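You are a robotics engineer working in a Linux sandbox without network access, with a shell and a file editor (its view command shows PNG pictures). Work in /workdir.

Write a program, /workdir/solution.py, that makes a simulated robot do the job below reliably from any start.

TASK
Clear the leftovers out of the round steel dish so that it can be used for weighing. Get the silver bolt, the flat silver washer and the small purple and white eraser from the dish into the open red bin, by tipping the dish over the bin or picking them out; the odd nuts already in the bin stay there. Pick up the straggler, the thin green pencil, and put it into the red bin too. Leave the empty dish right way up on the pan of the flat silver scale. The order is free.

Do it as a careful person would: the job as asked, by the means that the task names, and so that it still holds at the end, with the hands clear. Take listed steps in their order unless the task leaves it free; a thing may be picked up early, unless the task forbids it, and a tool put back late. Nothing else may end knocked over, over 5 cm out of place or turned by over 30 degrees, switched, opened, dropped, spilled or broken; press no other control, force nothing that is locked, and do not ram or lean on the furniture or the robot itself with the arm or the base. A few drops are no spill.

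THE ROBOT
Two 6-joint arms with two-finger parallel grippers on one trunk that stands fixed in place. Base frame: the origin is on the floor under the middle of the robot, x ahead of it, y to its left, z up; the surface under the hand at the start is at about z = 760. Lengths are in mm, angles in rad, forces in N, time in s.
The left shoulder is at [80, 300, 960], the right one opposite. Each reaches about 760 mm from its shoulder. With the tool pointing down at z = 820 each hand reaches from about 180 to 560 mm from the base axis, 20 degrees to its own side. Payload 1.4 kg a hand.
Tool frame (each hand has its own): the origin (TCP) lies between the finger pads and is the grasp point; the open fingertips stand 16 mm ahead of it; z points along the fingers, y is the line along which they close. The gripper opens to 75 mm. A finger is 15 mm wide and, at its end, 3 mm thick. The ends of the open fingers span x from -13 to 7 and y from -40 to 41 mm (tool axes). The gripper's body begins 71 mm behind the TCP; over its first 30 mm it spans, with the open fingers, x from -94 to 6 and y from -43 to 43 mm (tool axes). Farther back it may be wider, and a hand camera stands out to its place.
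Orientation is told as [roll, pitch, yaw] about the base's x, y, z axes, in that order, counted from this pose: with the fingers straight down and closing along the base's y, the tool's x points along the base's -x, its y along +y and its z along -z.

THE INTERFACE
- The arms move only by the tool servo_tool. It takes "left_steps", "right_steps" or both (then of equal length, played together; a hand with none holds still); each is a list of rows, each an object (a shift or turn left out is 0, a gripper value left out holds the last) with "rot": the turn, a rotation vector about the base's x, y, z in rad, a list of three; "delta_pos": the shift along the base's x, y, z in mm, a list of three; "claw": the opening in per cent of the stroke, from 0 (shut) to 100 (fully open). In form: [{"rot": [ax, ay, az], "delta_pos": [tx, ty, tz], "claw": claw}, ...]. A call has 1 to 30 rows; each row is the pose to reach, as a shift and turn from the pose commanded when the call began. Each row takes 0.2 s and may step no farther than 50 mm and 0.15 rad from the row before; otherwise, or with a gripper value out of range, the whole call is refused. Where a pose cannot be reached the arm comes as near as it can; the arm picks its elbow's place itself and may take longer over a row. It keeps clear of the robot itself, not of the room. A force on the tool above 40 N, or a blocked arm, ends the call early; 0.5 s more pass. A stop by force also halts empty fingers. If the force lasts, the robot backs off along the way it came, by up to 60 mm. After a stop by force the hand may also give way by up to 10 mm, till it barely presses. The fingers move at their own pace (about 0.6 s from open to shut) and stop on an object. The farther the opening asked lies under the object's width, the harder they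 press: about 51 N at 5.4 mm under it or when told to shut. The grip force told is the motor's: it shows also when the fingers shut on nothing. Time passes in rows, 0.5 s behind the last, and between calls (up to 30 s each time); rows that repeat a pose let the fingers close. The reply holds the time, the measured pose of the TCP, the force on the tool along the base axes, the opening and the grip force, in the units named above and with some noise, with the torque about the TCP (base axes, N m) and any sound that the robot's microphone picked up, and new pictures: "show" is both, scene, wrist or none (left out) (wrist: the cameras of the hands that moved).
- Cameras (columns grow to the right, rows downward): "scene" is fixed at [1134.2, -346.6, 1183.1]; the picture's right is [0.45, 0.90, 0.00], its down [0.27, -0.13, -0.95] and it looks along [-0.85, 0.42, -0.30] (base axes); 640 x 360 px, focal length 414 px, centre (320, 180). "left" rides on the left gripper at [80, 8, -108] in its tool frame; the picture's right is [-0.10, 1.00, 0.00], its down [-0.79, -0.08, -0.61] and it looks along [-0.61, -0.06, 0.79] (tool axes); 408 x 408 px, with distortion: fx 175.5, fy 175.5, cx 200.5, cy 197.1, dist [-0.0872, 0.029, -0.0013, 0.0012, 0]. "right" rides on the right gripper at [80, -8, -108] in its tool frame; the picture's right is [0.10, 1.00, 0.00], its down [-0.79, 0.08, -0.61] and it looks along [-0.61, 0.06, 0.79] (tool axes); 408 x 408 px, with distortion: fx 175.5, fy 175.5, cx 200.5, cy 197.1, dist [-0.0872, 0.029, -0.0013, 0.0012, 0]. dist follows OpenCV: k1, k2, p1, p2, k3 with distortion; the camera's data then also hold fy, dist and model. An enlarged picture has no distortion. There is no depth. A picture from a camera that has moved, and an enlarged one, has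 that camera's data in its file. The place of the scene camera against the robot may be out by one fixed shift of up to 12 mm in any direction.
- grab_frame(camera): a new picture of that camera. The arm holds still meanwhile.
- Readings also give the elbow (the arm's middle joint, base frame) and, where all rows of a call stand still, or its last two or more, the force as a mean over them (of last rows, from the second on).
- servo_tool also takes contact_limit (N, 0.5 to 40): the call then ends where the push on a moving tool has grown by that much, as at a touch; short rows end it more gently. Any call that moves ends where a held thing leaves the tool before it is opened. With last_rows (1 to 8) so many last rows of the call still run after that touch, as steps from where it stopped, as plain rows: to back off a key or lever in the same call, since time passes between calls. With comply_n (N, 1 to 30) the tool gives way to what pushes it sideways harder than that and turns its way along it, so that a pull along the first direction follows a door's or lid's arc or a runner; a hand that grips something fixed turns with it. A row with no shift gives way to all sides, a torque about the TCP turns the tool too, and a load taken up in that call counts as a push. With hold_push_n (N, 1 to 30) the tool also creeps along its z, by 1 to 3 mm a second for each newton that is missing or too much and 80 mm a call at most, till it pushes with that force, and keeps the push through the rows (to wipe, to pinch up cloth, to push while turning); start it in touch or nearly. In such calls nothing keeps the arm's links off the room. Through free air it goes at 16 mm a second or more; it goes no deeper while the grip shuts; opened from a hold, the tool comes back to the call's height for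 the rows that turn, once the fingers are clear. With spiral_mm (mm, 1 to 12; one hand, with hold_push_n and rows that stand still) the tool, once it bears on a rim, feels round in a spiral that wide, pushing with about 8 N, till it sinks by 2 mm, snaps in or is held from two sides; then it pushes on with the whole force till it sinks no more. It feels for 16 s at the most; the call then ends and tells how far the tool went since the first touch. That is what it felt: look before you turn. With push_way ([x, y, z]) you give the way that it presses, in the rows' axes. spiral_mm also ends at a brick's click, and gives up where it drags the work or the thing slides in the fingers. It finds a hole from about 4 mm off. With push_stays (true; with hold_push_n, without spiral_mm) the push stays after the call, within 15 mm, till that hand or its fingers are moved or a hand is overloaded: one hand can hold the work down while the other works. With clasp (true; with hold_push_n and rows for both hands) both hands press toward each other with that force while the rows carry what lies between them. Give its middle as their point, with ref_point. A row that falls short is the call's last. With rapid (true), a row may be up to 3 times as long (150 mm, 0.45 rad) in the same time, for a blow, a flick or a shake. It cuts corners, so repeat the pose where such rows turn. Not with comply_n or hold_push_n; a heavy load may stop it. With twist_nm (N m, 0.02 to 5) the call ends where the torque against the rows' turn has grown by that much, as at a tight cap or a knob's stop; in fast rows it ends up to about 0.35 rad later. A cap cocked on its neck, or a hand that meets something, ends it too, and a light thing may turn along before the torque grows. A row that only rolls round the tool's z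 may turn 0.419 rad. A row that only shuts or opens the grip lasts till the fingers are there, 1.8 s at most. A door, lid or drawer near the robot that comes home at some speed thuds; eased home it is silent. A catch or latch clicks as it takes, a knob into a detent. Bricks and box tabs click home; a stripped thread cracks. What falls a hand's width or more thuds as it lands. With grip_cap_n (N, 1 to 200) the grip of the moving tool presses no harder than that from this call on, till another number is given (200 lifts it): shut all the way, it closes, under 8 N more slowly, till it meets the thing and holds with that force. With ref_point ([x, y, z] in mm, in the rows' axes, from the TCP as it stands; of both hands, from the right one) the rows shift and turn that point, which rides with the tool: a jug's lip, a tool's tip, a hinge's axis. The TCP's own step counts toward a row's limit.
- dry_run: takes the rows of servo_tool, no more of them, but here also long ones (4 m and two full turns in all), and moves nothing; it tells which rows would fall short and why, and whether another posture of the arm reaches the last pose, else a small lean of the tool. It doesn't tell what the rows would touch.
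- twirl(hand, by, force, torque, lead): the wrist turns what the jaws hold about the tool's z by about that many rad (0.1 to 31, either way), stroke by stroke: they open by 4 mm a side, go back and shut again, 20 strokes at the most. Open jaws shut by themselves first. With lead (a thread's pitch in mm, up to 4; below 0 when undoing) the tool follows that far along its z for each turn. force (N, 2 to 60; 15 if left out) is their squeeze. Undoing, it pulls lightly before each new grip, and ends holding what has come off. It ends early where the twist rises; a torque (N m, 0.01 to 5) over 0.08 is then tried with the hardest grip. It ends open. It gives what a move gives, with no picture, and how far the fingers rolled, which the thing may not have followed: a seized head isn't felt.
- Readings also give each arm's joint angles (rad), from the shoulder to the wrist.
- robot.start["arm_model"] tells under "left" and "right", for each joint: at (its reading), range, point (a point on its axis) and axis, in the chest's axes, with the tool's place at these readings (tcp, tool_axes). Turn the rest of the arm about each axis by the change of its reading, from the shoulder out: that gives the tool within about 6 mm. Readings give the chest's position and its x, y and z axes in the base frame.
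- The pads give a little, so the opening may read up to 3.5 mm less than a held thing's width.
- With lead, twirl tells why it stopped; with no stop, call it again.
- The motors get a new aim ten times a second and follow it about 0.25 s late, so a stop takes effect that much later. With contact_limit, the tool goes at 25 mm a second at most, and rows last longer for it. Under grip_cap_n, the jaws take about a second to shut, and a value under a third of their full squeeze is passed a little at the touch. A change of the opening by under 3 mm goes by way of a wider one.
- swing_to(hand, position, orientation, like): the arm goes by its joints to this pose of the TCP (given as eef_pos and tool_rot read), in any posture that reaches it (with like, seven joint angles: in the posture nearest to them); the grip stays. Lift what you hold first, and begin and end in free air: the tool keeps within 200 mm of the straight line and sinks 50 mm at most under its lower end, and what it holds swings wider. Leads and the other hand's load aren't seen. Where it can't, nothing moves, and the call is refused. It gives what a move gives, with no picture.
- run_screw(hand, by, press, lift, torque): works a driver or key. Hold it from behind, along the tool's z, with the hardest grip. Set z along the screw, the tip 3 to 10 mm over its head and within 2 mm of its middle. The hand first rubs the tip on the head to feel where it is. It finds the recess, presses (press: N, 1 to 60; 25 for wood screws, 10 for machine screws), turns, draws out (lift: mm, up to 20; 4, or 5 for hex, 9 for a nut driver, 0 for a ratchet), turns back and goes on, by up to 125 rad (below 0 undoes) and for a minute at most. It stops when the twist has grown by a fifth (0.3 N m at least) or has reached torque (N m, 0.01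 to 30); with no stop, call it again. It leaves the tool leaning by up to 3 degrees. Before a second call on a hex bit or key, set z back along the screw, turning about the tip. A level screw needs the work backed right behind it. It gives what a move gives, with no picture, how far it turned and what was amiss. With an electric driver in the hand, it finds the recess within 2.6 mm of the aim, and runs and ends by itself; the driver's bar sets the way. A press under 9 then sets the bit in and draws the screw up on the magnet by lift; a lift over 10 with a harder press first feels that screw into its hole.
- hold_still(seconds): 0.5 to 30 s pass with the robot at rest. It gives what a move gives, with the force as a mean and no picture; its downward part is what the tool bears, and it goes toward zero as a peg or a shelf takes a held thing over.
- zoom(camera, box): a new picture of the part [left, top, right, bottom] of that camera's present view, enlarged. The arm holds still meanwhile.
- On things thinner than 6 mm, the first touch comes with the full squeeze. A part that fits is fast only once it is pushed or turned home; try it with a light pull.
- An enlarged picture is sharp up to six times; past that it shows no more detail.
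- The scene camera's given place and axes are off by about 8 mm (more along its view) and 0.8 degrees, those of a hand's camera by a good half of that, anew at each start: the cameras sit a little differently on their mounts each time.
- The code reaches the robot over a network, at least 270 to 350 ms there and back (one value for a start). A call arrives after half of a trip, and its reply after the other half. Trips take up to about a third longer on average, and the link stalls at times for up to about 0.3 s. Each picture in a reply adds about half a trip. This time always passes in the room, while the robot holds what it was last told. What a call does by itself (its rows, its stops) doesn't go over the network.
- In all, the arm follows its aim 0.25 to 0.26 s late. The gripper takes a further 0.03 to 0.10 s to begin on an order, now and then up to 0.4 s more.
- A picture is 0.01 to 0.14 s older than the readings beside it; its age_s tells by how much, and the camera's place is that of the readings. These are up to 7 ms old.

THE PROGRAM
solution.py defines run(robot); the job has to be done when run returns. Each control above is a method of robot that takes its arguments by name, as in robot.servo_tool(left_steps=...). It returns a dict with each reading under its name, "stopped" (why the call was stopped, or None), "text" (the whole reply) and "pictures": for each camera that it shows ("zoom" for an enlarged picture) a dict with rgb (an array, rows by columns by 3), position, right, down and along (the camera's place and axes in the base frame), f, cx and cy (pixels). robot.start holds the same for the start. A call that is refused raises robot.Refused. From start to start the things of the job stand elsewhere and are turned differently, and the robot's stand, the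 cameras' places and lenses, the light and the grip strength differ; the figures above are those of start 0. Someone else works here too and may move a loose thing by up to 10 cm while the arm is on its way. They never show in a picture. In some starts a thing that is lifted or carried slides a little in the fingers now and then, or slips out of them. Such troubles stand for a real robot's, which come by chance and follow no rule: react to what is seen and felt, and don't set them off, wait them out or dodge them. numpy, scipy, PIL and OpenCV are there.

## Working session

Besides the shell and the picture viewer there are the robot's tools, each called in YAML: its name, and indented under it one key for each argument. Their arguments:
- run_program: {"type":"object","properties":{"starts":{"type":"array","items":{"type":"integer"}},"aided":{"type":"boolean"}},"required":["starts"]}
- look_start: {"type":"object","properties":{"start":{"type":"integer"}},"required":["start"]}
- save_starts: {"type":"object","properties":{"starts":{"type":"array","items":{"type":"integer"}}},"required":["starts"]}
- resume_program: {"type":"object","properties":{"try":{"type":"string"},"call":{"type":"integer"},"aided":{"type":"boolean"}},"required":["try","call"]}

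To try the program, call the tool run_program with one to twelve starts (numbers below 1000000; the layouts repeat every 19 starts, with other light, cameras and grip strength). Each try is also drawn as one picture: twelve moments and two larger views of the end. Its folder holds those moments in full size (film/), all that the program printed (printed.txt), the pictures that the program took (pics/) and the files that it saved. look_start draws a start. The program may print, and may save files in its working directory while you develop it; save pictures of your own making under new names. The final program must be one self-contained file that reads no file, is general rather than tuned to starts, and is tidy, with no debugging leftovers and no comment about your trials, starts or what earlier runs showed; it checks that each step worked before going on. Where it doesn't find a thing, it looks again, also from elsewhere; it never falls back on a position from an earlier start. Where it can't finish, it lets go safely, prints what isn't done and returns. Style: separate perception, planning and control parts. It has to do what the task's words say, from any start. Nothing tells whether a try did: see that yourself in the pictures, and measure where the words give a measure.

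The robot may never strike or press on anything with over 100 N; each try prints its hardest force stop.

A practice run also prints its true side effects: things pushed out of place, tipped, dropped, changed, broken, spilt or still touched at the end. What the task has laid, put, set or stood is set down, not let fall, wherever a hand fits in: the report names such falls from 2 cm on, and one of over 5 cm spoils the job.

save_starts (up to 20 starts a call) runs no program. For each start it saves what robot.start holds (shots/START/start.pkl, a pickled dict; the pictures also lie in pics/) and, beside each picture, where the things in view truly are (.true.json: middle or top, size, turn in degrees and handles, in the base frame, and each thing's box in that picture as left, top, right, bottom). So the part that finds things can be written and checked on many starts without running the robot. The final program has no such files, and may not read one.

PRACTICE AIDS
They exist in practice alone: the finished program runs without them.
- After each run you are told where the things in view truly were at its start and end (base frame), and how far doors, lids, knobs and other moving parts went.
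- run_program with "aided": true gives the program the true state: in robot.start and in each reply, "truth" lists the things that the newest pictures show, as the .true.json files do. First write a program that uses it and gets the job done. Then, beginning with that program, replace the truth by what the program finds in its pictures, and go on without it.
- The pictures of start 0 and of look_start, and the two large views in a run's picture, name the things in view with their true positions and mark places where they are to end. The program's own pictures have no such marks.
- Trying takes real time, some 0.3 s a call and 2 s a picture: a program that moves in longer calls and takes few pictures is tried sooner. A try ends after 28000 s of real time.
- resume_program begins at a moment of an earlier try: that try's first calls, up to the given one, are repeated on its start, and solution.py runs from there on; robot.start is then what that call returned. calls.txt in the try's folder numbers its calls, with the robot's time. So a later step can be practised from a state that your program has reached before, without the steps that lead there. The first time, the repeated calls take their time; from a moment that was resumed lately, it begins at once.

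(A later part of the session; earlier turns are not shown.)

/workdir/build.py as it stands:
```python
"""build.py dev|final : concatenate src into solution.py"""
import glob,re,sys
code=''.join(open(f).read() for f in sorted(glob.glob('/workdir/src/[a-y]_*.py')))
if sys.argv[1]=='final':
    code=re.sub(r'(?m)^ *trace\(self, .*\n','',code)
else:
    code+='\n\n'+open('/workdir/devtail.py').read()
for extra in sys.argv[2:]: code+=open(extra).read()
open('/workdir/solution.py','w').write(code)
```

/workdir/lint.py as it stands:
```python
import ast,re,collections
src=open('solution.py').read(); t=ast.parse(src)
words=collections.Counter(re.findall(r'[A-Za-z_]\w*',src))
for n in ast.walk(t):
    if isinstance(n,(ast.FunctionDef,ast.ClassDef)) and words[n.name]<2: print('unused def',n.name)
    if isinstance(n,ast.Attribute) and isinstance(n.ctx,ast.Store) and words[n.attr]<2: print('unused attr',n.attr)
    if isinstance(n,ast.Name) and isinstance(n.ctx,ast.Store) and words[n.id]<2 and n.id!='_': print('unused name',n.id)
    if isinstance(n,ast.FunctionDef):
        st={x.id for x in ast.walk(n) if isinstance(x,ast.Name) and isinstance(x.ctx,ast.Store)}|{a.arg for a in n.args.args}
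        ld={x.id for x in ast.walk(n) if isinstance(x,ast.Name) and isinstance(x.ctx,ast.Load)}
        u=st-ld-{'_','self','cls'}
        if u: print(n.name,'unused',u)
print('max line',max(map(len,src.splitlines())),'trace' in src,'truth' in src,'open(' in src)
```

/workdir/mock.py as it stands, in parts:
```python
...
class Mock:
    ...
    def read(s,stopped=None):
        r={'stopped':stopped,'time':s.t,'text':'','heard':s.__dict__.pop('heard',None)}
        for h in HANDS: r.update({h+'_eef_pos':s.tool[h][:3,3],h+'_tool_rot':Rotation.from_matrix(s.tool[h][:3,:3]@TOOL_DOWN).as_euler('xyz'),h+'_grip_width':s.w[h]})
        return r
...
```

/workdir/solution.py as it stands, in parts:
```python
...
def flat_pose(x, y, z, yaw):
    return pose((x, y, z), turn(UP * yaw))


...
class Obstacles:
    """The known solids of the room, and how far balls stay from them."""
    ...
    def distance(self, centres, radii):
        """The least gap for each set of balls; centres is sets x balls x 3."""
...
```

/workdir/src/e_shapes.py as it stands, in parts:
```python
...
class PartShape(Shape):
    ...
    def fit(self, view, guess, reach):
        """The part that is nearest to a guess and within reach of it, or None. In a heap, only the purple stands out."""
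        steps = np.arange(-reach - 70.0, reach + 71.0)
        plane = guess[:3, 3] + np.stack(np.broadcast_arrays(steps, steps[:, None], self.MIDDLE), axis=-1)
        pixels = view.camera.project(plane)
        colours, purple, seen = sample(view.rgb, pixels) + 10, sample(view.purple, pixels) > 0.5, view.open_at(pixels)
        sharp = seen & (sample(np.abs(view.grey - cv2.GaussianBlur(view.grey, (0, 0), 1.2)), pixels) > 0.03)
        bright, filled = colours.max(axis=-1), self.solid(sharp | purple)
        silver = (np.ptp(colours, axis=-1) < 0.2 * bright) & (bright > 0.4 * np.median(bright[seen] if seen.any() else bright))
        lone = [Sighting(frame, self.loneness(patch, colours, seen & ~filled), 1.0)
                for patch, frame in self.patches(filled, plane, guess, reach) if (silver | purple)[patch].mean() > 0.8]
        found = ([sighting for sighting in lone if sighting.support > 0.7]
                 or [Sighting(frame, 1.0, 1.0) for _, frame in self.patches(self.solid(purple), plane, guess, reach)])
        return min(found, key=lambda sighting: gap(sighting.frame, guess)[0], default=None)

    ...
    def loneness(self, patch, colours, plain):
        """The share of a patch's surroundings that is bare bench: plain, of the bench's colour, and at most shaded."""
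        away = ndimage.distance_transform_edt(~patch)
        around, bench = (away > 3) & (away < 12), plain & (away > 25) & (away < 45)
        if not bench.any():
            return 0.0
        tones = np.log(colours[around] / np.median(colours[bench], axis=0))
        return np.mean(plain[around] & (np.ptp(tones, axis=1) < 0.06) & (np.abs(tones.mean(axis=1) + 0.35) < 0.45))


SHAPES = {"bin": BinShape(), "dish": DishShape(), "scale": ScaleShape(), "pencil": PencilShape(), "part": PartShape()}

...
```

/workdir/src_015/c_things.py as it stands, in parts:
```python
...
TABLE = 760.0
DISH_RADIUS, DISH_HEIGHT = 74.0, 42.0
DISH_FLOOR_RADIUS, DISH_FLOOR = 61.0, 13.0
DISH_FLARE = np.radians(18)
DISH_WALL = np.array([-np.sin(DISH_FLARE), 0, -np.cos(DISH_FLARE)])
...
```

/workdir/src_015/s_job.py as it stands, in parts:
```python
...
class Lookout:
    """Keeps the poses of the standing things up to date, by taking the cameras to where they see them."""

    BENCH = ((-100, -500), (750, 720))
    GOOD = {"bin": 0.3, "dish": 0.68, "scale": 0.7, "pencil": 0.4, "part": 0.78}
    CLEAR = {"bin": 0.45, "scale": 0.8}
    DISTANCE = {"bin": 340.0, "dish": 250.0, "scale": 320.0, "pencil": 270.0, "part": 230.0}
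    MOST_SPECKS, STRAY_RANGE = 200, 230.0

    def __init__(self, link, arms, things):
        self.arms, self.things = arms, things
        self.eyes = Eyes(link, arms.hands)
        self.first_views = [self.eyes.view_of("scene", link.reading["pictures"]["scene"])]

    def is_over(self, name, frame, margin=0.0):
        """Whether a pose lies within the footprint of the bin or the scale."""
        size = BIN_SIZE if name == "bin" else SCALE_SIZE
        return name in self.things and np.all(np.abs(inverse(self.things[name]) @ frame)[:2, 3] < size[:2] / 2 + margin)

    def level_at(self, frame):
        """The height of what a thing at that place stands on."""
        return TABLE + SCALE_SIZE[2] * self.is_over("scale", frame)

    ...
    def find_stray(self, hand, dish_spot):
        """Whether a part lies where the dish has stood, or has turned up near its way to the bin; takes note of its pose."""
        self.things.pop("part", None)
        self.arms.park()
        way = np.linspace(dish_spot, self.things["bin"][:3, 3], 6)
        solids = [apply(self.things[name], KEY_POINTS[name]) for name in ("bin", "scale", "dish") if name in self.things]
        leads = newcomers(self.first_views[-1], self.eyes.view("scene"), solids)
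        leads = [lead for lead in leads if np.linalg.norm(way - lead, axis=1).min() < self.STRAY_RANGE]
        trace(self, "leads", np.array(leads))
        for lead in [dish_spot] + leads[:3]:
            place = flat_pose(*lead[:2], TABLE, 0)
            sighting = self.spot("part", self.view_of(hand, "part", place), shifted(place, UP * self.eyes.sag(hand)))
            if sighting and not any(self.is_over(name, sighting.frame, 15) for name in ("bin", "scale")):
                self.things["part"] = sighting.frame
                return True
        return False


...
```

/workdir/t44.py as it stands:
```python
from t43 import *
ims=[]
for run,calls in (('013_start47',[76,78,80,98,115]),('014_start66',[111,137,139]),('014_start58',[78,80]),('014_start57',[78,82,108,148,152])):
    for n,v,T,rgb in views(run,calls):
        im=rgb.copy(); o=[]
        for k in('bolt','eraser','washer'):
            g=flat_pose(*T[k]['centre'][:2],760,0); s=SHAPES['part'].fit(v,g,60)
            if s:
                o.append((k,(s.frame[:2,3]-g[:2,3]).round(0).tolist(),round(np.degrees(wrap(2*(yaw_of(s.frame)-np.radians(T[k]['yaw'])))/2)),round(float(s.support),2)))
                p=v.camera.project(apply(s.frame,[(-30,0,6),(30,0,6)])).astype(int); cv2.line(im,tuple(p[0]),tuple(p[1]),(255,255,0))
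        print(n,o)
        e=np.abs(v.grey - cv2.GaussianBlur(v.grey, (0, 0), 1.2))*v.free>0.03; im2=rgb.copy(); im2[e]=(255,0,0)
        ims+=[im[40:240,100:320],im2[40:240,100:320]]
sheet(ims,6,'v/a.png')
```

```bash
cd /workdir && python - <<'E'
s=open('src/e_shapes.py').read()
old=s[s.index('        """The share of a patch\'s surroundings'):s.index("SHAPES = {")]
new='''        """1 where bare, at most shaded bench surrounds a patch; far less where a plain face of another tone joins it."""
        away = ndimage.distance_transform_edt(~patch)
        around, bench = (away > 3) & (away < 12), plain & (away > 25) & (away < 45)
        if not bench.any():
            return 0.0
        tones = np.log(colours[around] / np.median(colours[bench], axis=0))
        bare = (np.ptp(tones, axis=1) < 0.06) & (np.abs(tones.mean(axis=1) + 0.4) < 0.5)
        return np.mean(plain[around] * np.where(bare, 1, -3))


'''
s=s.replace(old,new)
open('src/e_shapes.py','w').write(s)
s=open('src/c_things.py').read()
s=s.replace("DISH_RADIUS, DISH_HEIGHT = 74.0, 42.0\nDISH_FLOOR_RADIUS, DISH_FLOOR = 61.0, 13.0\n","DISH_RADIUS, DISH_HEIGHT, DISH_FLOOR = 74.0, 42.0, 13.0\n")
open('src/c_things.py','w').write(s)
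E
python t44.py | python -c "
import sys,ast
for l in sys.stdin: n,r=l.split(' ',1); print(n,[x[-1] for x in ast.literal_eval(r)],end='; ')"; python t45.py $(ls runs | grep '^01[125]_')
```

```text
76 [0.75, 0.98]; 78 [0.9, 0.9]; 80 [0.78, 0.82]; 98 [0.79, 0.79]; 115 [0.81, 0.81]; 111 [1.0, 1.0, 1.0]; 137 [1.0]; 139 [0.99]; 78 [1.0, 1.0, 1.0]; 80 [1.0, 1.0, 1.0]; 78 [0.94, 1.0, 0.9]; 82 [0.78, 0.78, 0.99]; 108 [1.0, 1.0]; 148 [1.0]; 152 [1.0]; 267 5
```

View /workdir/v/a.png

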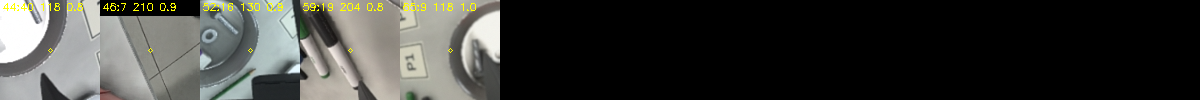

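```bash
cd /workdir && python - <<'E'
s=open('src/e_shapes.py').read()
s=s.replace("if sighting.support > 0.7]","if sighting.support > 0.74]")
open('src/e_shapes.py','w').write(s)
s=open('src/s_job.py').read()
s=s.replace('"part": 0.78}','"part": 0.7}')
s=s.replace('''            if sighting and not any(self.is_over(name, sighting.frame, 15) for name in ("bin", "scale")):
''','''            if sighting and self.is_on_open_bench(sighting.frame):
''')
s=s.replace('''    def is_over(self, name, frame, margin=0.0):''','''    def is_over(self, name, frame):''').replace("< size[:2] / 2 + margin)","< size[:2] / 2)")
s=s.replace('''    def level_at(self, frame):''','''    def is_on_open_bench(self, frame):
        return not self.is_over("bin", frame) and Obstacles(self.things).distance(frame[None, None, :3, 3], 0.0)[0] > 18

    def level_at(self, frame):''')
open('src/s_job.py','w').write(s)
E
python - <<'E'
exec(open('/workdir/lib.py').read())
th={'bin':flat_pose(450,390,760,0),'scale':flat_pose(500,-120,760,-1.57),'dish':flat_pose(518,-120,778,0)}
lk=Lookout.__new__(Lookout); lk.things=th
print([lk.is_on_open_bench(flat_pose(*p,762,0)) for p in ((520,180),(450,390),(500,-120),(500,-25),(500,20),(450,262))])
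E
./pm.sh none 0 3; python build.py final && python lint.py && python -c "import solution" && rm -rf src_016 && cp -r src src_016 && cp solution.py final_016.py
```

```text
[np.True_, False, np.False_, np.False_, np.True_, np.False_]
0 ok 166s/8 
2 ok 196s/9 
1 ok 169s/9 
3 ok 171s/7 
showing unused {'view', 'frame'}
guesses unused {'low', 'high'}
max line 141 False False False
```

run_program:
  starts: [100,101,102,103,104,105,106,107,108,109]

```text
start 100: the program ran to its end; ended at 262 s after 113 calls; force stops 0; side effects: none; picture: runs/016_start100/film.png
truly, at the start (base frame, mm): bolt middle [555.0, 33.0, 783.0], turned -90.0 degrees; parts bin middle [459.0, 374.0, 822.0], turned -153.0 degrees; eraser middle [487.0, 33.0, 780.0], turned -90.0 degrees; washer middle [523.0, 33.0, 775.0], turned -90.0 degrees; pencil middle [497.0, -125.0, 764.0], turned 159.0 degrees; steel parts dish middle [520.0, 33.0, 781.0], turned -90.0 degrees; kitchen scale pan top [518.0, -267.0, 778.0], turned -90.0 degrees; kitchen scale tare button middle [414.0, -322.0, 779.0], slid to -0.0 (shut 0.0, open 2.0); kitchen scale middle [500.0, -267.0, 769.0], turned -90.0 degrees; marker pen middle [665.0, 173.0, 769.0], turned -82.0 degrees; run button middle [708.0, -552.0, 814.0], slid to -0.0 (shut 0.0, open 4.0); square peg middle [815.0, -292.0, 797.0], turned -85.0 degrees; park button middle [708.0, -604.0, 814.0], slid to -0.0 (shut 0.0, open 4.0); square peg middle [823.0, -222.0, 797.0], turned -92.0 degrees; joint selector middle [775.0, -528.0, 821.0], turned to -67.5 degrees (shut -68.0, open 68.0); marker pen middle [715.0, 163.0, 769.0], turned -94.0 degrees
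truly, at the end (base frame, mm): bolt middle [441.0, 283.0, 771.0], turned -75.0 degrees; parts bin middle [459.0, 373.0, 822.0], turned -153.0 degrees; eraser middle [495.0, 324.0, 775.0], turned -7.0 degrees; washer middle [441.0, 329.0, 765.0], turned -128.0 degrees; pencil middle [444.0, 377.0, 768.0], turned 118.0 degrees; steel parts dish middle [522.0, -269.0, 799.0], turned -164.0 degrees; kitchen scale pan top [518.0, -267.0, 778.0], turned -90.0 degrees; nut middle [407.0, 408.0, 768.0], turned -15.0 degrees; nut middle [434.0, 426.0, 768.0], turned -11.0 degrees; nut middle [422.0, 371.0, 768.0], turned -16.0 degrees; nut middle [465.0, 436.0, 768.0], turned -17.0 degrees; kitchen scale tare button middle [414.0, -322.0, 779.0], slid to -0.0 (shut 0.0, open 2.0); nut middle [452.0, 391.0, 768.0], turned -33.0 degrees; nut middle [480.0, 407.0, 768.0], turned -46.0 degrees; nut middle [499.0, 368.0, 768.0], turned -50.0 degrees; kitchen scale middle [500.0, -267.0, 769.0], turned -90.0 degrees
truly, parts that move: kitchen scale tare button slides from 0 (shut) to 2 (open) mm: -0 at the start, -0 to -0 on the way, -0 at the end; run button slides from 0 (shut) to 4 (open) mm: -0 at the start, -0 to -0 on the way, -0 at the end; park button slides from 0 (shut) to 4 (open) mm: -0 at the start, -0 to -0 on the way, -0 at the end; joint selector turns from -68 (shut) to 68 (open) degrees: -67.5 at the start, -67.5 to -67.5 on the way, -67.5 at the end; rig speed dial turns from -50 (shut) to 50 (open) degrees: -50 at the start, -50 to -50 on the way, -50 at the end; rig power switch turns from 0 (shut) to 90 (open) degrees: 0 at the start, 0 to 0 on the way, 0 at the end; flywheel guard turns from 0 (shut) to 92 (open) degrees: -0 at the start, -0 to -0 on the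 way, -0 at the end; servo button slides from 0 (shut) to 4 (open) mm: -0 at the start, -0 to -0 on the way, -0 at the end

start 101: the program ran to its end; ended at 288 s after 118 calls; force stops 0; side effects: none; picture: runs/016_start101/film.png
truly, at the start (base frame, mm): bolt middle [555.0, 89.0, 783.0], turned -90.0 degrees; parts bin middle [493.0, 298.0, 822.0], turned -114.0 degrees; eraser middle [487.0, 89.0, 780.0], turned -90.0 degrees; washer middle [523.0, 89.0, 775.0], turned -90.0 degrees; pencil middle [439.0, -48.0, 764.0], turned -179.0 degrees; steel parts dish middle [520.0, 89.0, 781.0], turned -90.0 degrees; kitchen scale pan top [518.0, -211.0, 778.0], turned -90.0 degrees; kitchen scale tare button middle [414.0, -266.0, 779.0], slid to -0.0 (shut 0.0, open 2.0); nut middle [431.0, 291.0, 768.0], turned 24.0 degrees; kitchen scale middle [500.0, -211.0, 769.0], turned -90.0 degrees; nut middle [440.0, 323.0, 768.0], turned 29.0 degrees; nut middle [457.0, 350.0, 768.0], turned 23.0 degrees; nut middle [465.0, 273.0, 768.0], turned 24.0 degrees; nut middle [476.0, 307.0, 768.0], turned 7.0 degrees; nut middle [488.0, 338.0, 768.0], turned -7.0 degrees; nut middle [527.0, 319.0, 768.0], turned -11.0 degrees
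truly, at the end (base frame, mm): bolt middle [541.0, 229.0, 771.0], turned -20.0 degrees; parts bin middle [493.0, 297.0, 822.0], turned -114.0 degrees; eraser middle [527.0, 257.0, 770.0], turned 160.0 degrees; washer middle [483.0, 273.0, 769.0], turned 161.0 degrees; pencil middle [495.0, 288.0, 768.0], turned 165.0 degrees; steel parts dish middle [523.0, -202.0, 799.0], turned -139.0 degrees; kitchen scale pan top [518.0, -211.0, 778.0], turned -90.0 degrees; nut middle [457.0, 350.0, 768.0], turned 23.0 degrees; nut middle [440.0, 323.0, 768.0], turned 29.0 degrees; nut middle [431.0, 291.0, 768.0], turned 24.0 degrees; kitchen scale tare button middle [414.0, -266.0, 779.0], slid to -0.0 (shut 0.0, open 2.0); nut middle [488.0, 337.0, 768.0], turned -7.0 degrees; nut middle [478.0, 308.0, 768.0], turned 6.0 degrees; nut middle [464.0, 272.0, 768.0], turned 24.0 degrees; nut middle [528.0, 319.0, 768.0], turned -11.0 degrees
truly, parts that move: kitchen scale tare button slides from 0 (shut) to 2 (open) mm: -0 at the start, -0 to -0 on the way, -0 at the end; flywheel guard turns from 0 (shut) to 92 (open) degrees: -0 at the start, -0 to -0 on the way, -0 at the end; rig speed dial turns from -50 (shut) to 50 (open) degrees: -50 at the start, -50 to -50 on the way, -50 at the end; upright button slides from 0 (shut) to 4 (open) mm: -0 at the start, -0 to -0 on the way, -0 at the end; run button slides from 0 (shut) to 4 (open) mm: -0 at the start, -0 to -0 on the way, -0 at the end; console power switch turns from 0 (shut) to 90 (open) degrees: 0 at the start, 0 to 0 on the way, 0 at the end; servo button slides from 0 (shut) to 4 (open) mm: -0 at the start, -0 to -0 on the way, -0 at the end

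start 102: the program ran to its end; ended at 210 s after 82 calls; force stops 0; side effects: none; picture: runs/016_start102/film.png
truly, at the start (base frame, mm): bolt middle [269.0, 445.0, 783.0], turned -45.0 degrees; parts bin middle [30.0, 577.0, 822.0], turned -49.0 degrees; eraser middle [221.0, 397.0, 780.0], turned -45.0 degrees; washer middle [247.0, 422.0, 775.0], turned -45.0 degrees; pencil middle [377.0, 326.0, 764.0], turned 48.0 degrees; steel parts dish middle [245.0, 420.0, 781.0], turned -45.0 degrees; kitchen scale pan top [455.0, 206.0, 778.0], turned -45.0 degrees; kitchen scale middle [443.0, 194.0, 769.0], turned -45.0 degrees; kitchen scale tare button middle [421.0, 94.0, 779.0], slid to -0.0 (shut 0.0, open 2.0); square peg middle [584.0, 498.0, 797.0], turned -54.0 degrees; wooden cube middle [510.0, 558.0, 780.0], turned -56.0 degrees; square peg middle [683.0, 399.0, 797.0], turned -40.0 degrees; wooden cube middle [436.0, 604.0, 780.0], turned -31.0 degrees; servo button middle [783.0, 147.0, 814.0], slid to -0.0 (shut 0.0, open 4.0)
truly, at the end (base frame, mm): parts bin middle [30.0, 577.0, 822.0], turned -49.0 degrees; eraser middle [66.0, 654.0, 770.0], turned -155.0 degrees; pencil middle [33.0, 570.0, 774.0], turned -1.0 degrees; steel parts dish middle [469.0, 222.0, 799.0], turned 170.0 degrees; marker pen middle [248.0, 622.0, 769.0], turned -37.0 degrees; marker pen middle [291.0, 650.0, 769.0], turned -49.0 degrees; nut middle [10.0, 518.0, 768.0], turned 89.0 degrees; nut middle [25.0, 617.0, 768.0], turned 54.0 degrees; board eraser middle [344.0, 682.0, 776.0], turned -33.0 degrees; nut middle [-8.0, 589.0, 768.0], turned 58.0 degrees; nut middle [-32.0, 566.0, 768.0], turned 88.0 degrees; whiteboard middle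 [589.0, 751.0, 1009.0], turned -29.0 degrees; kitchen scale middle [443.0, 194.0, 769.0], turned -45.0 degrees
truly, parts that move: kitchen scale tare button slides from 0 (shut) to 2 (open) mm: -0 at the start, -0 to -0 on the way, -0 at the end; servo button slides from 0 (shut) to 4 (open) mm: -0 at the start, -0 to -0 on the way, -0 at the end; upright button slides from 0 (shut) to 4 (open) mm: -0 at the start, -0 to -0 on the way, -0 at the end; console power switch turns from 0 (shut) to 90 (open) degrees: 0 at the start, 0 to 0 on the way, 0 at the end

start 103: the program ran to its end; ended at 394 s after 167 calls; force stops 0; side effects: shop bin nut tipped; picture: runs/016_start103/film.png
truly, at the start (base frame, mm): bolt middle [571.0, 60.0, 783.0], turned -90.0 degrees; parts bin middle [505.0, 290.0, 822.0], turned -146.0 degrees; eraser middle [503.0, 60.0, 780.0], turned -90.0 degrees; washer middle [539.0, 60.0, 775.0], turned -90.0 degrees; pencil middle [628.0, -86.0, 764.0], turned -8.0 degrees; steel parts dish middle [536.0, 60.0, 781.0], turned -90.0 degrees; kitchen scale pan top [534.0, -240.0, 778.0], turned -90.0 degrees; kitchen scale tare button middle [430.0, -295.0, 779.0], slid to -0.0 (shut 0.0, open 2.0); nut middle [474.0, 340.0, 768.0], turned -4.0 degrees; nut middle [495.0, 307.0, 768.0], turned -26.0 degrees; nut middle [502.0, 354.0, 768.0], turned -9.0 degrees; kitchen scale middle [516.0, -240.0, 769.0], turned -90.0 degrees; nut middle [522.0, 327.0, 768.0], turned -39.0 degrees; nut middle [545.0, 290.0, 768.0], turned -43.0 degrees; marker pen middle [681.0, 200.0, 769.0], turned -82.0 degrees; marker pen middle [731.0, 190.0, 769.0], turned -94.0 degrees
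truly, at the end (base frame, mm): bolt middle [465.0, 246.0, 770.0], turned -60.0 degrees; parts bin middle [505.0, 290.0, 822.0], turned -146.0 degrees; eraser middle [556.0, 227.0, 775.0], turned -59.0 degrees; washer middle [565.0, 246.0, 765.0], turned -117.0 degrees; pencil middle [515.0, 287.0, 785.0], turned -56.0 degrees; steel parts dish middle [540.0, -245.0, 799.0], turned 149.0 degrees; kitchen scale pan top [534.0, -240.0, 778.0], turned -90.0 degrees; kitchen scale tare button middle [430.0, -295.0, 779.0], slid to -0.0 (shut 0.0, open 2.0); nut middle [449.0, 318.0, 768.0], turned -8.0 degrees; nut middle [474.0, 340.0, 768.0], turned -4.0 degrees; nut middle [503.0, 354.0, 768.0], turned -9.0 degrees; nut middle [468.0, 285.0, 768.0], turned -6.0 degrees; nut middle [495.0, 307.0, 768.0], turned -27.0 degrees; nut middle [522.0, 326.0, 768.0], turned -39.0 degrees; kitchen scale middle [516.0, -240.0, 769.0], turned -90.0 degrees
truly, parts that move: kitchen scale tare button slides from 0 (shut) to 2 (open) mm: -0 at the start, -0 to -0 on the way, -0 at the end; run button slides from 0 (shut) to 4 (open) mm: -0 at the start, -0 to -0 on the way, -0 at the end; park button slides from 0 (shut) to 4 (open) mm: -0 at the start, -0 to -0 on the way, -0 at the end; servo button slides from 0 (shut) to 4 (open) mm: -0 at the start, -0 to -0 on the way, -0 at the end; upright button slides from 0 (shut) to 4 (open) mm: -0 at the start, -0 to -0 on the way, -0 at the end; console power switch turns from 0 (shut) to 90 (open) degrees: 0 at the start, 0 to 0 on the way, 0 at the end; joint selector turns from -68 (shut) to 68 (open) degrees: -67.5 at the start, -67.5 to -67.5 on the way, -67.5 at the end
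not done: the eraser does not show in the bin

start 104: the program ran to its end; ended at 286 s after 113 calls; force stops 0; side effects: none; picture: runs/016_start104/film.png
truly, at the start (base frame, mm): bolt middle [555.0, 182.0, 783.0], turned -90.0 degrees; parts bin middle [450.0, 391.0, 822.0], turned 89.0 degrees; eraser middle [487.0, 182.0, 780.0], turned -90.0 degrees; washer middle [523.0, 182.0, 775.0], turned -90.0 degrees; pencil middle [488.0, 35.0, 764.0], turned 156.0 degrees; steel parts dish middle [520.0, 182.0, 781.0], turned -90.0 degrees; kitchen scale pan top [518.0, -118.0, 778.0], turned -90.0 degrees; nut middle [427.0, 358.0, 768.0], turned -168.0 degrees; nut middle [470.0, 356.0, 768.0], turned -164.0 degrees; nut middle [469.0, 389.0, 768.0], turned -151.0 degrees; kitchen scale tare button middle [414.0, -173.0, 779.0], slid to -0.0 (shut 0.0, open 2.0); nut middle [503.0, 357.0, 768.0], turned -134.0 degrees; nut middle [466.0, 425.0, 768.0], turned -133.0 degrees; nut middle [505.0, 421.0, 768.0], turned -133.0 degrees; kitchen scale middle [500.0, -118.0, 769.0], turned -90.0 degrees; marker pen middle [665.0, 322.0, 769.0], turned -82.0 degrees
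truly, at the end (base frame, mm): bolt middle [460.0, 402.0, 773.0], turned -145.0 degrees; parts bin middle [451.0, 394.0, 822.0], turned 89.0 degrees; eraser middle [411.0, 422.0, 770.0], turned 176.0 degrees; washer middle [417.0, 388.0, 765.0], turned 4.0 degrees; pencil middle [461.0, 385.0, 768.0], turned -159.0 degrees; steel parts dish middle [517.0, -108.0, 799.0], turned 110.0 degrees; kitchen scale pan top [518.0, -118.0, 778.0], turned -90.0 degrees; nut middle [427.0, 359.0, 768.0], turned -167.0 degrees; nut middle [464.0, 428.0, 768.0], turned -133.0 degrees; nut middle [472.0, 375.0, 768.0], turned 173.0 degrees; nut middle [470.0, 358.0, 768.0], turned -164.0 degrees; nut middle [505.0, 423.0, 768.0], turned -133.0 degrees; nut middle [510.0, 389.0, 768.0], turned -128.0 degrees; nut middle [504.0, 358.0, 768.0], turned -134.0 degrees; kitchen scale tare button middle [414.0, -173.0, 779.0], slid to -0.0 (shut 0.0, open 2.0)
truly, parts that move: kitchen scale tare button slides from 0 (shut) to 2 (open) mm: -0 at the start, -0 to -0 on the way, -0 at the end; rig speed dial turns from -50 (shut) to 50 (open) degrees: -50 at the start, -50 to -50 on the way, -50 at the end; rig power switch turns from 0 (shut) to 90 (open) degrees: 0 at the start, 0 to 0 on the way, 0 at the end; servo button slides from 0 (shut) to 4 (open) mm: -0 at the start, -0 to -0 on the way, -0 at the end; upright button slides from 0 (shut) to 4 (open) mm: -0 at the start, -0 to -0 on the way, -0 at the end; console power switch turns from 0 (shut) to 90 (open) degrees: 0 at the start, 0 to 0 on the way, 0 at the end; run button slides from 0 (shut) to 4 (open) mm: -0 at the start, -0 to -0 on the way, -0 at the end
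setback: the dish slipped out

start 105: the program ran to its end; ended at 257 s after 101 calls; force stops 0; side effects: shop bin nut tipped; picture: runs/016_start105/film.png
truly, at the start (base frame, mm): bolt middle [605.0, 144.0, 783.0], turned -90.0 degrees; parts bin middle [601.0, 406.0, 822.0], turned 2.0 degrees; eraser middle [537.0, 144.0, 780.0], turned -90.0 degrees; washer middle [573.0, 144.0, 775.0], turned -90.0 degrees; pencil middle [472.0, -27.0, 764.0], turned -166.0 degrees; steel parts dish middle [570.0, 144.0, 781.0], turned -90.0 degrees; kitchen scale pan top [568.0, -156.0, 778.0], turned -90.0 degrees; kitchen scale tare button middle [464.0, -211.0, 779.0], slid to -0.0 (shut 0.0, open 2.0); kitchen scale middle [550.0, -156.0, 769.0], turned -90.0 degrees; nut middle [567.0, 428.0, 768.0], turned 105.0 degrees; marker pen middle [715.0, 284.0, 769.0], turned -82.0 degrees; marker pen middle [765.0, 274.0, 769.0], turned -94.0 degrees; board eraser middle [815.0, 259.0, 776.0], turned -78.0 degrees
truly, at the end (base frame, mm): bolt middle [559.0, 497.0, 771.0], turned 27.0 degrees; parts bin middle [601.0, 406.0, 822.0], turned 2.0 degrees; eraser middle [586.0, 459.0, 770.0], turned -163.0 degrees; washer middle [607.0, 439.0, 765.0], turned -171.0 degrees; pencil middle [624.0, 397.0, 768.0], turned -100.0 degrees; steel parts dish middle [570.0, -149.0, 799.0], turned 177.0 degrees; kitchen scale pan top [568.0, -156.0, 778.0], turned -90.0 degrees; nut middle [564.0, 428.0, 768.0], turned 114.0 degrees; kitchen scale tare button middle [464.0, -211.0, 779.0], slid to -0.0 (shut 0.0, open 2.0); nut middle [567.0, 385.0, 768.0], turned 108.0 degrees
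truly, parts that move: kitchen scale tare button slides from 0 (shut) to 2 (open) mm: -0 at the start, -0 to -0 on the way, -0 at the end; rig speed dial turns from -50 (shut) to 50 (open) degrees: -50 at the start, -50 to -50 on the way, -50 at the end; rig power switch turns from 0 (shut) to 90 (open) degrees: 0 at the start, 0 to 0 on the way, 0 at the end; servo button slides from 0 (shut) to 4 (open) mm: -0 at the start, -0 to -0 on the way, -0 at the end; flywheel guard turns from 0 (shut) to 92 (open) degrees: -0 at the start, -0 to -0 on the way, -0 at the end; park button slides from 0 (shut) to 4 (open) mm: -0 at the start, -0 to -0 on the way, -0 at the end

start 106: the program ran to its end; ended at 277 s after 113 calls; force stops 0; side effects: none; picture: runs/016_start106/film.png
truly, at the start (base frame, mm): bolt middle [586.0, 110.0, 783.0], turned -90.0 degrees; parts bin middle [492.0, 376.0, 822.0], turned -158.0 degrees; eraser middle [518.0, 110.0, 780.0], turned -90.0 degrees; washer middle [554.0, 110.0, 775.0], turned -90.0 degrees; pencil middle [457.0, -25.0, 764.0], turned -177.0 degrees; steel parts dish middle [551.0, 110.0, 781.0], turned -90.0 degrees; kitchen scale pan top [549.0, -190.0, 778.0], turned -90.0 degrees; kitchen scale tare button middle [445.0, -245.0, 779.0], slid to -0.0 (shut 0.0, open 2.0); kitchen scale middle [531.0, -190.0, 769.0], turned -90.0 degrees; marker pen middle [696.0, 250.0, 769.0], turned -82.0 degrees; marker pen middle [746.0, 240.0, 769.0], turned -94.0 degrees; console power switch middle [779.0, -405.0, 821.0], turned to 0.0 degrees (shut 0.0, open 90.0); board eraser middle [816.0, 225.0, 776.0], turned -78.0 degrees
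truly, at the end (base frame, mm): bolt middle [527.0, 355.0, 777.0], turned 18.0 degrees; parts bin middle [492.0, 376.0, 822.0], turned -158.0 degrees; eraser middle [543.0, 319.0, 776.0], turned -98.0 degrees; washer middle [479.0, 374.0, 765.0], turned -46.0 degrees; pencil middle [513.0, 387.0, 768.0], turned 120.0 degrees; steel parts dish middle [560.0, -183.0, 799.0], turned -178.0 degrees; kitchen scale pan top [549.0, -190.0, 778.0], turned -90.0 degrees; nut middle [443.0, 415.0, 768.0], turned -20.0 degrees; nut middle [471.0, 431.0, 768.0], turned -15.0 degrees; nut middle [454.0, 377.0, 768.0], turned -20.0 degrees; nut middle [487.0, 394.0, 768.0], turned -38.0 degrees; nut middle [510.0, 441.0, 768.0], turned 0.0 degrees; nut middle [516.0, 408.0, 768.0], turned -51.0 degrees; kitchen scale tare button middle [445.0, -245.0, 779.0], slid to -0.0 (shut 0.0, open 2.0); nut middle [537.0, 370.0, 768.0], turned -59.0 degrees
truly, parts that move: kitchen scale tare button slides from 0 (shut) to 2 (open) mm: -0 at the start, -0 to -0 on the way, -0 at the end; console power switch turns from 0 (shut) to 90 (open) degrees: 0 at the start, 0 to 0 on the way, 0 at the end; rig speed dial turns from -50 (shut) to 50 (open) degrees: -50 at the start, -50 to -50 on the way, -50 at the end; servo button slides from 0 (shut) to 4 (open) mm: -0 at the start, -0 to -0 on the way, -0 at the end; upright button slides from 0 (shut) to 4 (open) mm: -0 at the start, -0 to -0 on the way, -0 at the end; run button slides from 0 (shut) to 4 (open) mm: -0 at the start, -0 to -0 on the way, -0 at the end; park button slides from 0 (shut) to 4 (open) mm: -0 at the start, -0 to -0 on the way, -0 at the end; jog minus button slides from 0 (shut) to 4 (open) mm: -0 at the start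, -0 to -0 on the way, -0 at the end

start 107: the program ran to its end; ended at 364 s after 146 calls; force stops 0; side effects: none; picture: runs/016_start107/film.png
truly, at the start (base frame, mm): bolt middle [555.0, 111.0, 783.0], turned -90.0 degrees; parts bin middle [445.0, 364.0, 822.0], turned 30.0 degrees; eraser middle [487.0, 111.0, 780.0], turned -90.0 degrees; washer middle [523.0, 111.0, 775.0], turned -90.0 degrees; pencil middle [589.0, -2.0, 764.0], turned 168.0 degrees; steel parts dish middle [520.0, 111.0, 781.0], turned -90.0 degrees; kitchen scale pan top [518.0, -189.0, 778.0], turned -90.0 degrees; kitchen scale tare button middle [414.0, -244.0, 779.0], slid to -0.0 (shut 0.0, open 2.0); kitchen scale middle [500.0, -189.0, 769.0], turned -90.0 degrees; marker pen middle [665.0, 251.0, 769.0], turned -82.0 degrees; run button middle [708.0, -552.0, 814.0], slid to -0.0 (shut 0.0, open 4.0); console power switch middle [779.0, -455.0, 821.0], turned to 0.0 degrees (shut 0.0, open 90.0); marker pen middle [715.0, 241.0, 769.0], turned -94.0 degrees; square peg middle [815.0, -214.0, 797.0], turned -85.0 degrees; park button middle [708.0, -604.0, 814.0], slid to -0.0 (shut 0.0, open 4.0); joint selector middle [775.0, -528.0, 821.0], turned to -67.5 degrees (shut -68.0, open 68.0)
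truly, at the end (base frame, mm): bolt middle [437.0, 403.0, 771.0], turned 131.0 degrees; parts bin middle [446.0, 365.0, 822.0], turned 30.0 degrees; eraser middle [482.0, 375.0, 778.0], turned 46.0 degrees; washer middle [444.0, 396.0, 765.0], turned -6.0 degrees; pencil middle [440.0, 368.0, 774.0], turned -59.0 degrees; steel parts dish middle [529.0, -186.0, 799.0], turned -176.0 degrees; kitchen scale pan top [518.0, -189.0, 778.0], turned -90.0 degrees; nut middle [405.0, 369.0, 768.0], turned 133.0 degrees; nut middle [426.0, 329.0, 768.0], turned 137.0 degrees; nut middle [455.0, 347.0, 768.0], turned 151.0 degrees; nut middle [444.0, 301.0, 768.0], turned 167.0 degrees; kitchen scale tare button middle [414.0, -244.0, 779.0], slid to -0.0 (shut 0.0, open 2.0); nut middle [474.0, 313.0, 768.0], turned 172.0 degrees; nut middle [500.0, 333.0, 768.0], turned 168.0 degrees
truly, parts that move: kitchen scale tare button slides from 0 (shut) to 2 (open) mm: -0 at the start, -0 to -0 on the way, -0 at the end; run button slides from 0 (shut) to 4 (open) mm: -0 at the start, -0 to -0 on the way, -0 at the end; console power switch turns from 0 (shut) to 90 (open) degrees: 0 at the start, 0 to 0 on the way, 0 at the end; park button slides from 0 (shut) to 4 (open) mm: -0 at the start, -0 to -0 on the way, -0 at the end; joint selector turns from -68 (shut) to 68 (open) degrees: -67.5 at the start, -67.5 to -67.5 on the way, -67.5 at the end; servo button slides from 0 (shut) to 4 (open) mm: -0 at the start, -0 to -0 on the way, -0 at the end; upright button slides from 0 (shut) to 4 (open) mm: -0 at the start, -0 to -0 on the way, -0 at the end; rig speed dial turns from -50 (shut) to 50 (open) degrees: -50 at the start, -50 to -50 on the way, -50 at the end

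start 108: the program ran to its end; ended at 242 s after 94 calls; force stops 0; side effects: none; picture: runs/016_start108/film.png
truly, at the start (base frame, mm): bolt middle [505.0, 115.0, 783.0], turned -90.0 degrees; parts bin middle [459.0, 378.0, 822.0], turned 171.0 degrees; eraser middle [437.0, 115.0, 780.0], turned -90.0 degrees; washer middle [473.0, 115.0, 775.0], turned -90.0 degrees; pencil middle [357.0, -24.0, 764.0], turned -32.0 degrees; steel parts dish middle [470.0, 115.0, 781.0], turned -90.0 degrees; kitchen scale pan top [468.0, -185.0, 778.0], turned -90.0 degrees; kitchen scale tare button middle [364.0, -240.0, 779.0], slid to -0.0 (shut 0.0, open 2.0); nut middle [488.0, 350.0, 768.0], turned -86.0 degrees; nut middle [464.0, 397.0, 768.0], turned -69.0 degrees; kitchen scale middle [450.0, -185.0, 769.0], turned -90.0 degrees; nut middle [470.0, 436.0, 768.0], turned -47.0 degrees; nut middle [500.0, 426.0, 768.0], turned -53.0 degrees; marker pen middle [615.0, 255.0, 769.0], turned -82.0 degrees; marker pen middle [665.0, 245.0, 769.0], turned -94.0 degrees; board eraser middle [725.0, 230.0, 776.0], turned -78.0 degrees
truly, at the end (base frame, mm): bolt middle [394.0, 363.0, 773.0], turned -107.0 degrees; parts bin middle [459.0, 378.0, 822.0], turned 171.0 degrees; eraser middle [464.0, 422.0, 778.0], turned -32.0 degrees; washer middle [448.0, 366.0, 765.0], turned -122.0 degrees; pencil middle [480.0, 385.0, 768.0], turned 83.0 degrees; steel parts dish middle [469.0, -185.0, 799.0], turned 149.0 degrees; kitchen scale pan top [468.0, -185.0, 778.0], turned -90.0 degrees; nut middle [437.0, 437.0, 768.0], turned -51.0 degrees; nut middle [427.0, 398.0, 768.0], turned -51.0 degrees; nut middle [471.0, 436.0, 768.0],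 turned -47.0 degrees; nut middle [464.0, 397.0, 768.0], turned -69.0 degrees; kitchen scale tare button middle [364.0, -240.0, 779.0], slid to -0.0 (shut 0.0, open 2.0); nut middle [500.0, 426.0, 768.0], turned -53.0 degrees; nut middle [496.0, 393.0, 768.0], turned -82.0 degrees; nut middle [488.0, 350.0, 768.0], turned -87.0 degrees; kitchen scale middle [450.0, -185.0, 769.0], turned -90.0 degrees
truly, parts that move: kitchen scale tare button slides from 0 (shut) to 2 (open) mm: -0 at the start, -0 to -0 on the way, -0 at the end; park button slides from 0 (shut) to 4 (open) mm: -0 at the start, -0 to -0 on the way, -0 at the end; rig speed dial turns from -50 (shut) to 50 (open) degrees: -50 at the start, -50 to -50 on the way, -50 at the end; servo button slides from 0 (shut) to 4 (open) mm: -0 at the start, -0 to -0 on the way, -0 at the end; upright button slides from 0 (shut) to 4 (open) mm: -0 at the start, -0 to -0 on the way, -0 at the end; console power switch turns from 0 (shut) to 90 (open) degrees: 0 at the start, 0 to 0 on the way, 0 at the end; run button slides from 0 (shut) to 4 (open) mm: -0 at the start, -0 to -0 on the way, -0 at the end

start 109: the program ran to its end; ended at 284 s after 105 calls; force stops 0; side effects: none; picture: runs/016_start109/film.png
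truly, at the start (base frame, mm): bolt middle [555.0, 92.0, 783.0], turned -90.0 degrees; parts bin middle [477.0, 434.0, 822.0], turned 166.0 degrees; eraser middle [487.0, 92.0, 780.0], turned -90.0 degrees; washer middle [523.0, 92.0, 775.0], turned -90.0 degrees; pencil middle [444.0, -33.0, 764.0], turned -13.0 degrees; steel parts dish middle [520.0, 92.0, 781.0], turned -90.0 degrees; kitchen scale pan top [518.0, -208.0, 778.0], turned -90.0 degrees; kitchen scale tare button middle [414.0, -263.0, 779.0], slid to -0.0 (shut 0.0, open 2.0); kitchen scale middle [500.0, -208.0, 769.0], turned -90.0 degrees; marker pen middle [665.0, 232.0, 769.0], turned -82.0 degrees; run button middle [708.0, -552.0, 814.0], slid to -0.0 (shut 0.0, open 4.0); square peg middle [815.0, -233.0, 797.0], turned -85.0 degrees; marker pen middle [715.0, 222.0, 769.0], turned -94.0 degrees; park button middle [708.0, -604.0, 814.0], slid to -0.0 (shut 0.0, open 4.0); joint selector middle [775.0, -528.0, 821.0], turned to -67.5 degrees (shut -68.0, open 68.0)
truly, at the end (base frame, mm): bolt middle [505.0, 394.0, 770.0], turned 131.0 degrees; parts bin middle [477.0, 434.0, 822.0], turned 165.0 degrees; eraser middle [463.0, 348.0, 770.0], turned -21.0 degrees; washer middle [445.0, 423.0, 765.0], turned 50.0 degrees; pencil middle [477.0, 446.0, 775.0], turned 69.0 degrees; steel parts dish middle [518.0, -216.0, 799.0], turned -102.0 degrees; kitchen scale pan top [518.0, -208.0, 778.0], turned -90.0 degrees; nut middle [483.0, 452.0, 768.0], turned -74.0 degrees; nut middle [493.0, 491.0, 768.0], turned -52.0 degrees; kitchen scale tare button middle [414.0, -263.0, 779.0], slid to -0.0 (shut 0.0, open 2.0); nut middle [515.0, 445.0, 768.0], turned -88.0 degrees; nut middle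 [522.0, 478.0, 768.0], turned -58.0 degrees; nut middle [516.0, 406.0, 768.0], turned -79.0 degrees
truly, parts that move: kitchen scale tare button slides from 0 (shut) to 2 (open) mm: -0 at the start, -0 to -0 on the way, -0 at the end; run button slides from 0 (shut) to 4 (open) mm: -0 at the start, -0 to -0 on the way, -0 at the end; park button slides from 0 (shut) to 4 (open) mm: -0 at the start, -0 to -0 on the way, -0 at the end; joint selector turns from -68 (shut) to 68 (open) degrees: -67.5 at the start, -67.5 to -67.5 on the way, -67.5 at the end; servo button slides from 0 (shut) to 4 (open) mm: -0 at the start, -0 to -0 on the way, -0 at the end; rig speed dial turns from -50 (shut) to 50 (open) degrees: -50 at the start, -50 to -50 on the way, -50 at the end; rig power switch turns from 0 (shut) to 90 (open) degrees: 0 at the start, 0 to 0 on the way, 0 at the end; flywheel guard turns from 0 (shut) to 92 (open) degrees: -0 at the start, -0 to -0 on the way, -0 at the end
```

```bash
cd /workdir && ls runs/016_start103/pics | tail -14; ls runs/016_start103/film; ls runs/016_start105/pics | tr '\n' ' '; head -5 runs/016_start103/calls.txt; grep -c . runs/016_start103/calls.txt; grep -l "tipped" runs/*/printed.txt
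```

```text
184_scene.json
184_scene.png
187_left.json
187_left.png
189_left.json
189_left.png
191_left.json
191_left.png
194_left.json
194_left.png
196_left.json
196_left.png
198_left.json
198_left.png
00_0s.png
01_28s.png
02_52s.png
03_84s.png
04_108s.png
05_130s.png
06_164s.png
07_194s.png
08_232s.png
09_299s.png
10_355s.png
11_394s.png
000_left.json 000_left.png 000_right.json 000_right.png 000_scene.json 000_scene.png 006_scene.json 006_scene.png 009_left.json 009_left.png 011_left.json 011_left.png 015_left.json 015_left.png 017_left.json 017_left.png 020_left.json 020_left.png 023_left.json 023_left.png 025_left.json 025_left.png 036_left.json 036_left.png 041_left.json 041_left.png 042_left.json 042_left.png 045_left.json 045_left.png 047_left.json 047_left.png 048_left.json 048_left.png 059_left.json 059_left.png 062_left.json 062_left.png 063_left.json 063_left.png 072_left.json 072_left.png 074_left.json 074_left.png 077_left.json 077_left.png 079_left.json 079_left.png 083_left.json 083_left.png 085_left.json 085_left.png 091_left.json 091_left.png 095_left.json 095_left.png 105_left.json 105_left.png 110_right.json 110_right.png 113_right.json 113_right.png 116_scene.json 116_scene.png 119_left.json 119_left.png 121_left.json 121_left.png 124_left.json 124_left.png 1 1.8 s servo_tool
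2 3.8 s servo_tool
3 7.2 s servo_tool
4 10.4 s servo_tool
5 10.7 s grab_frame
167
```

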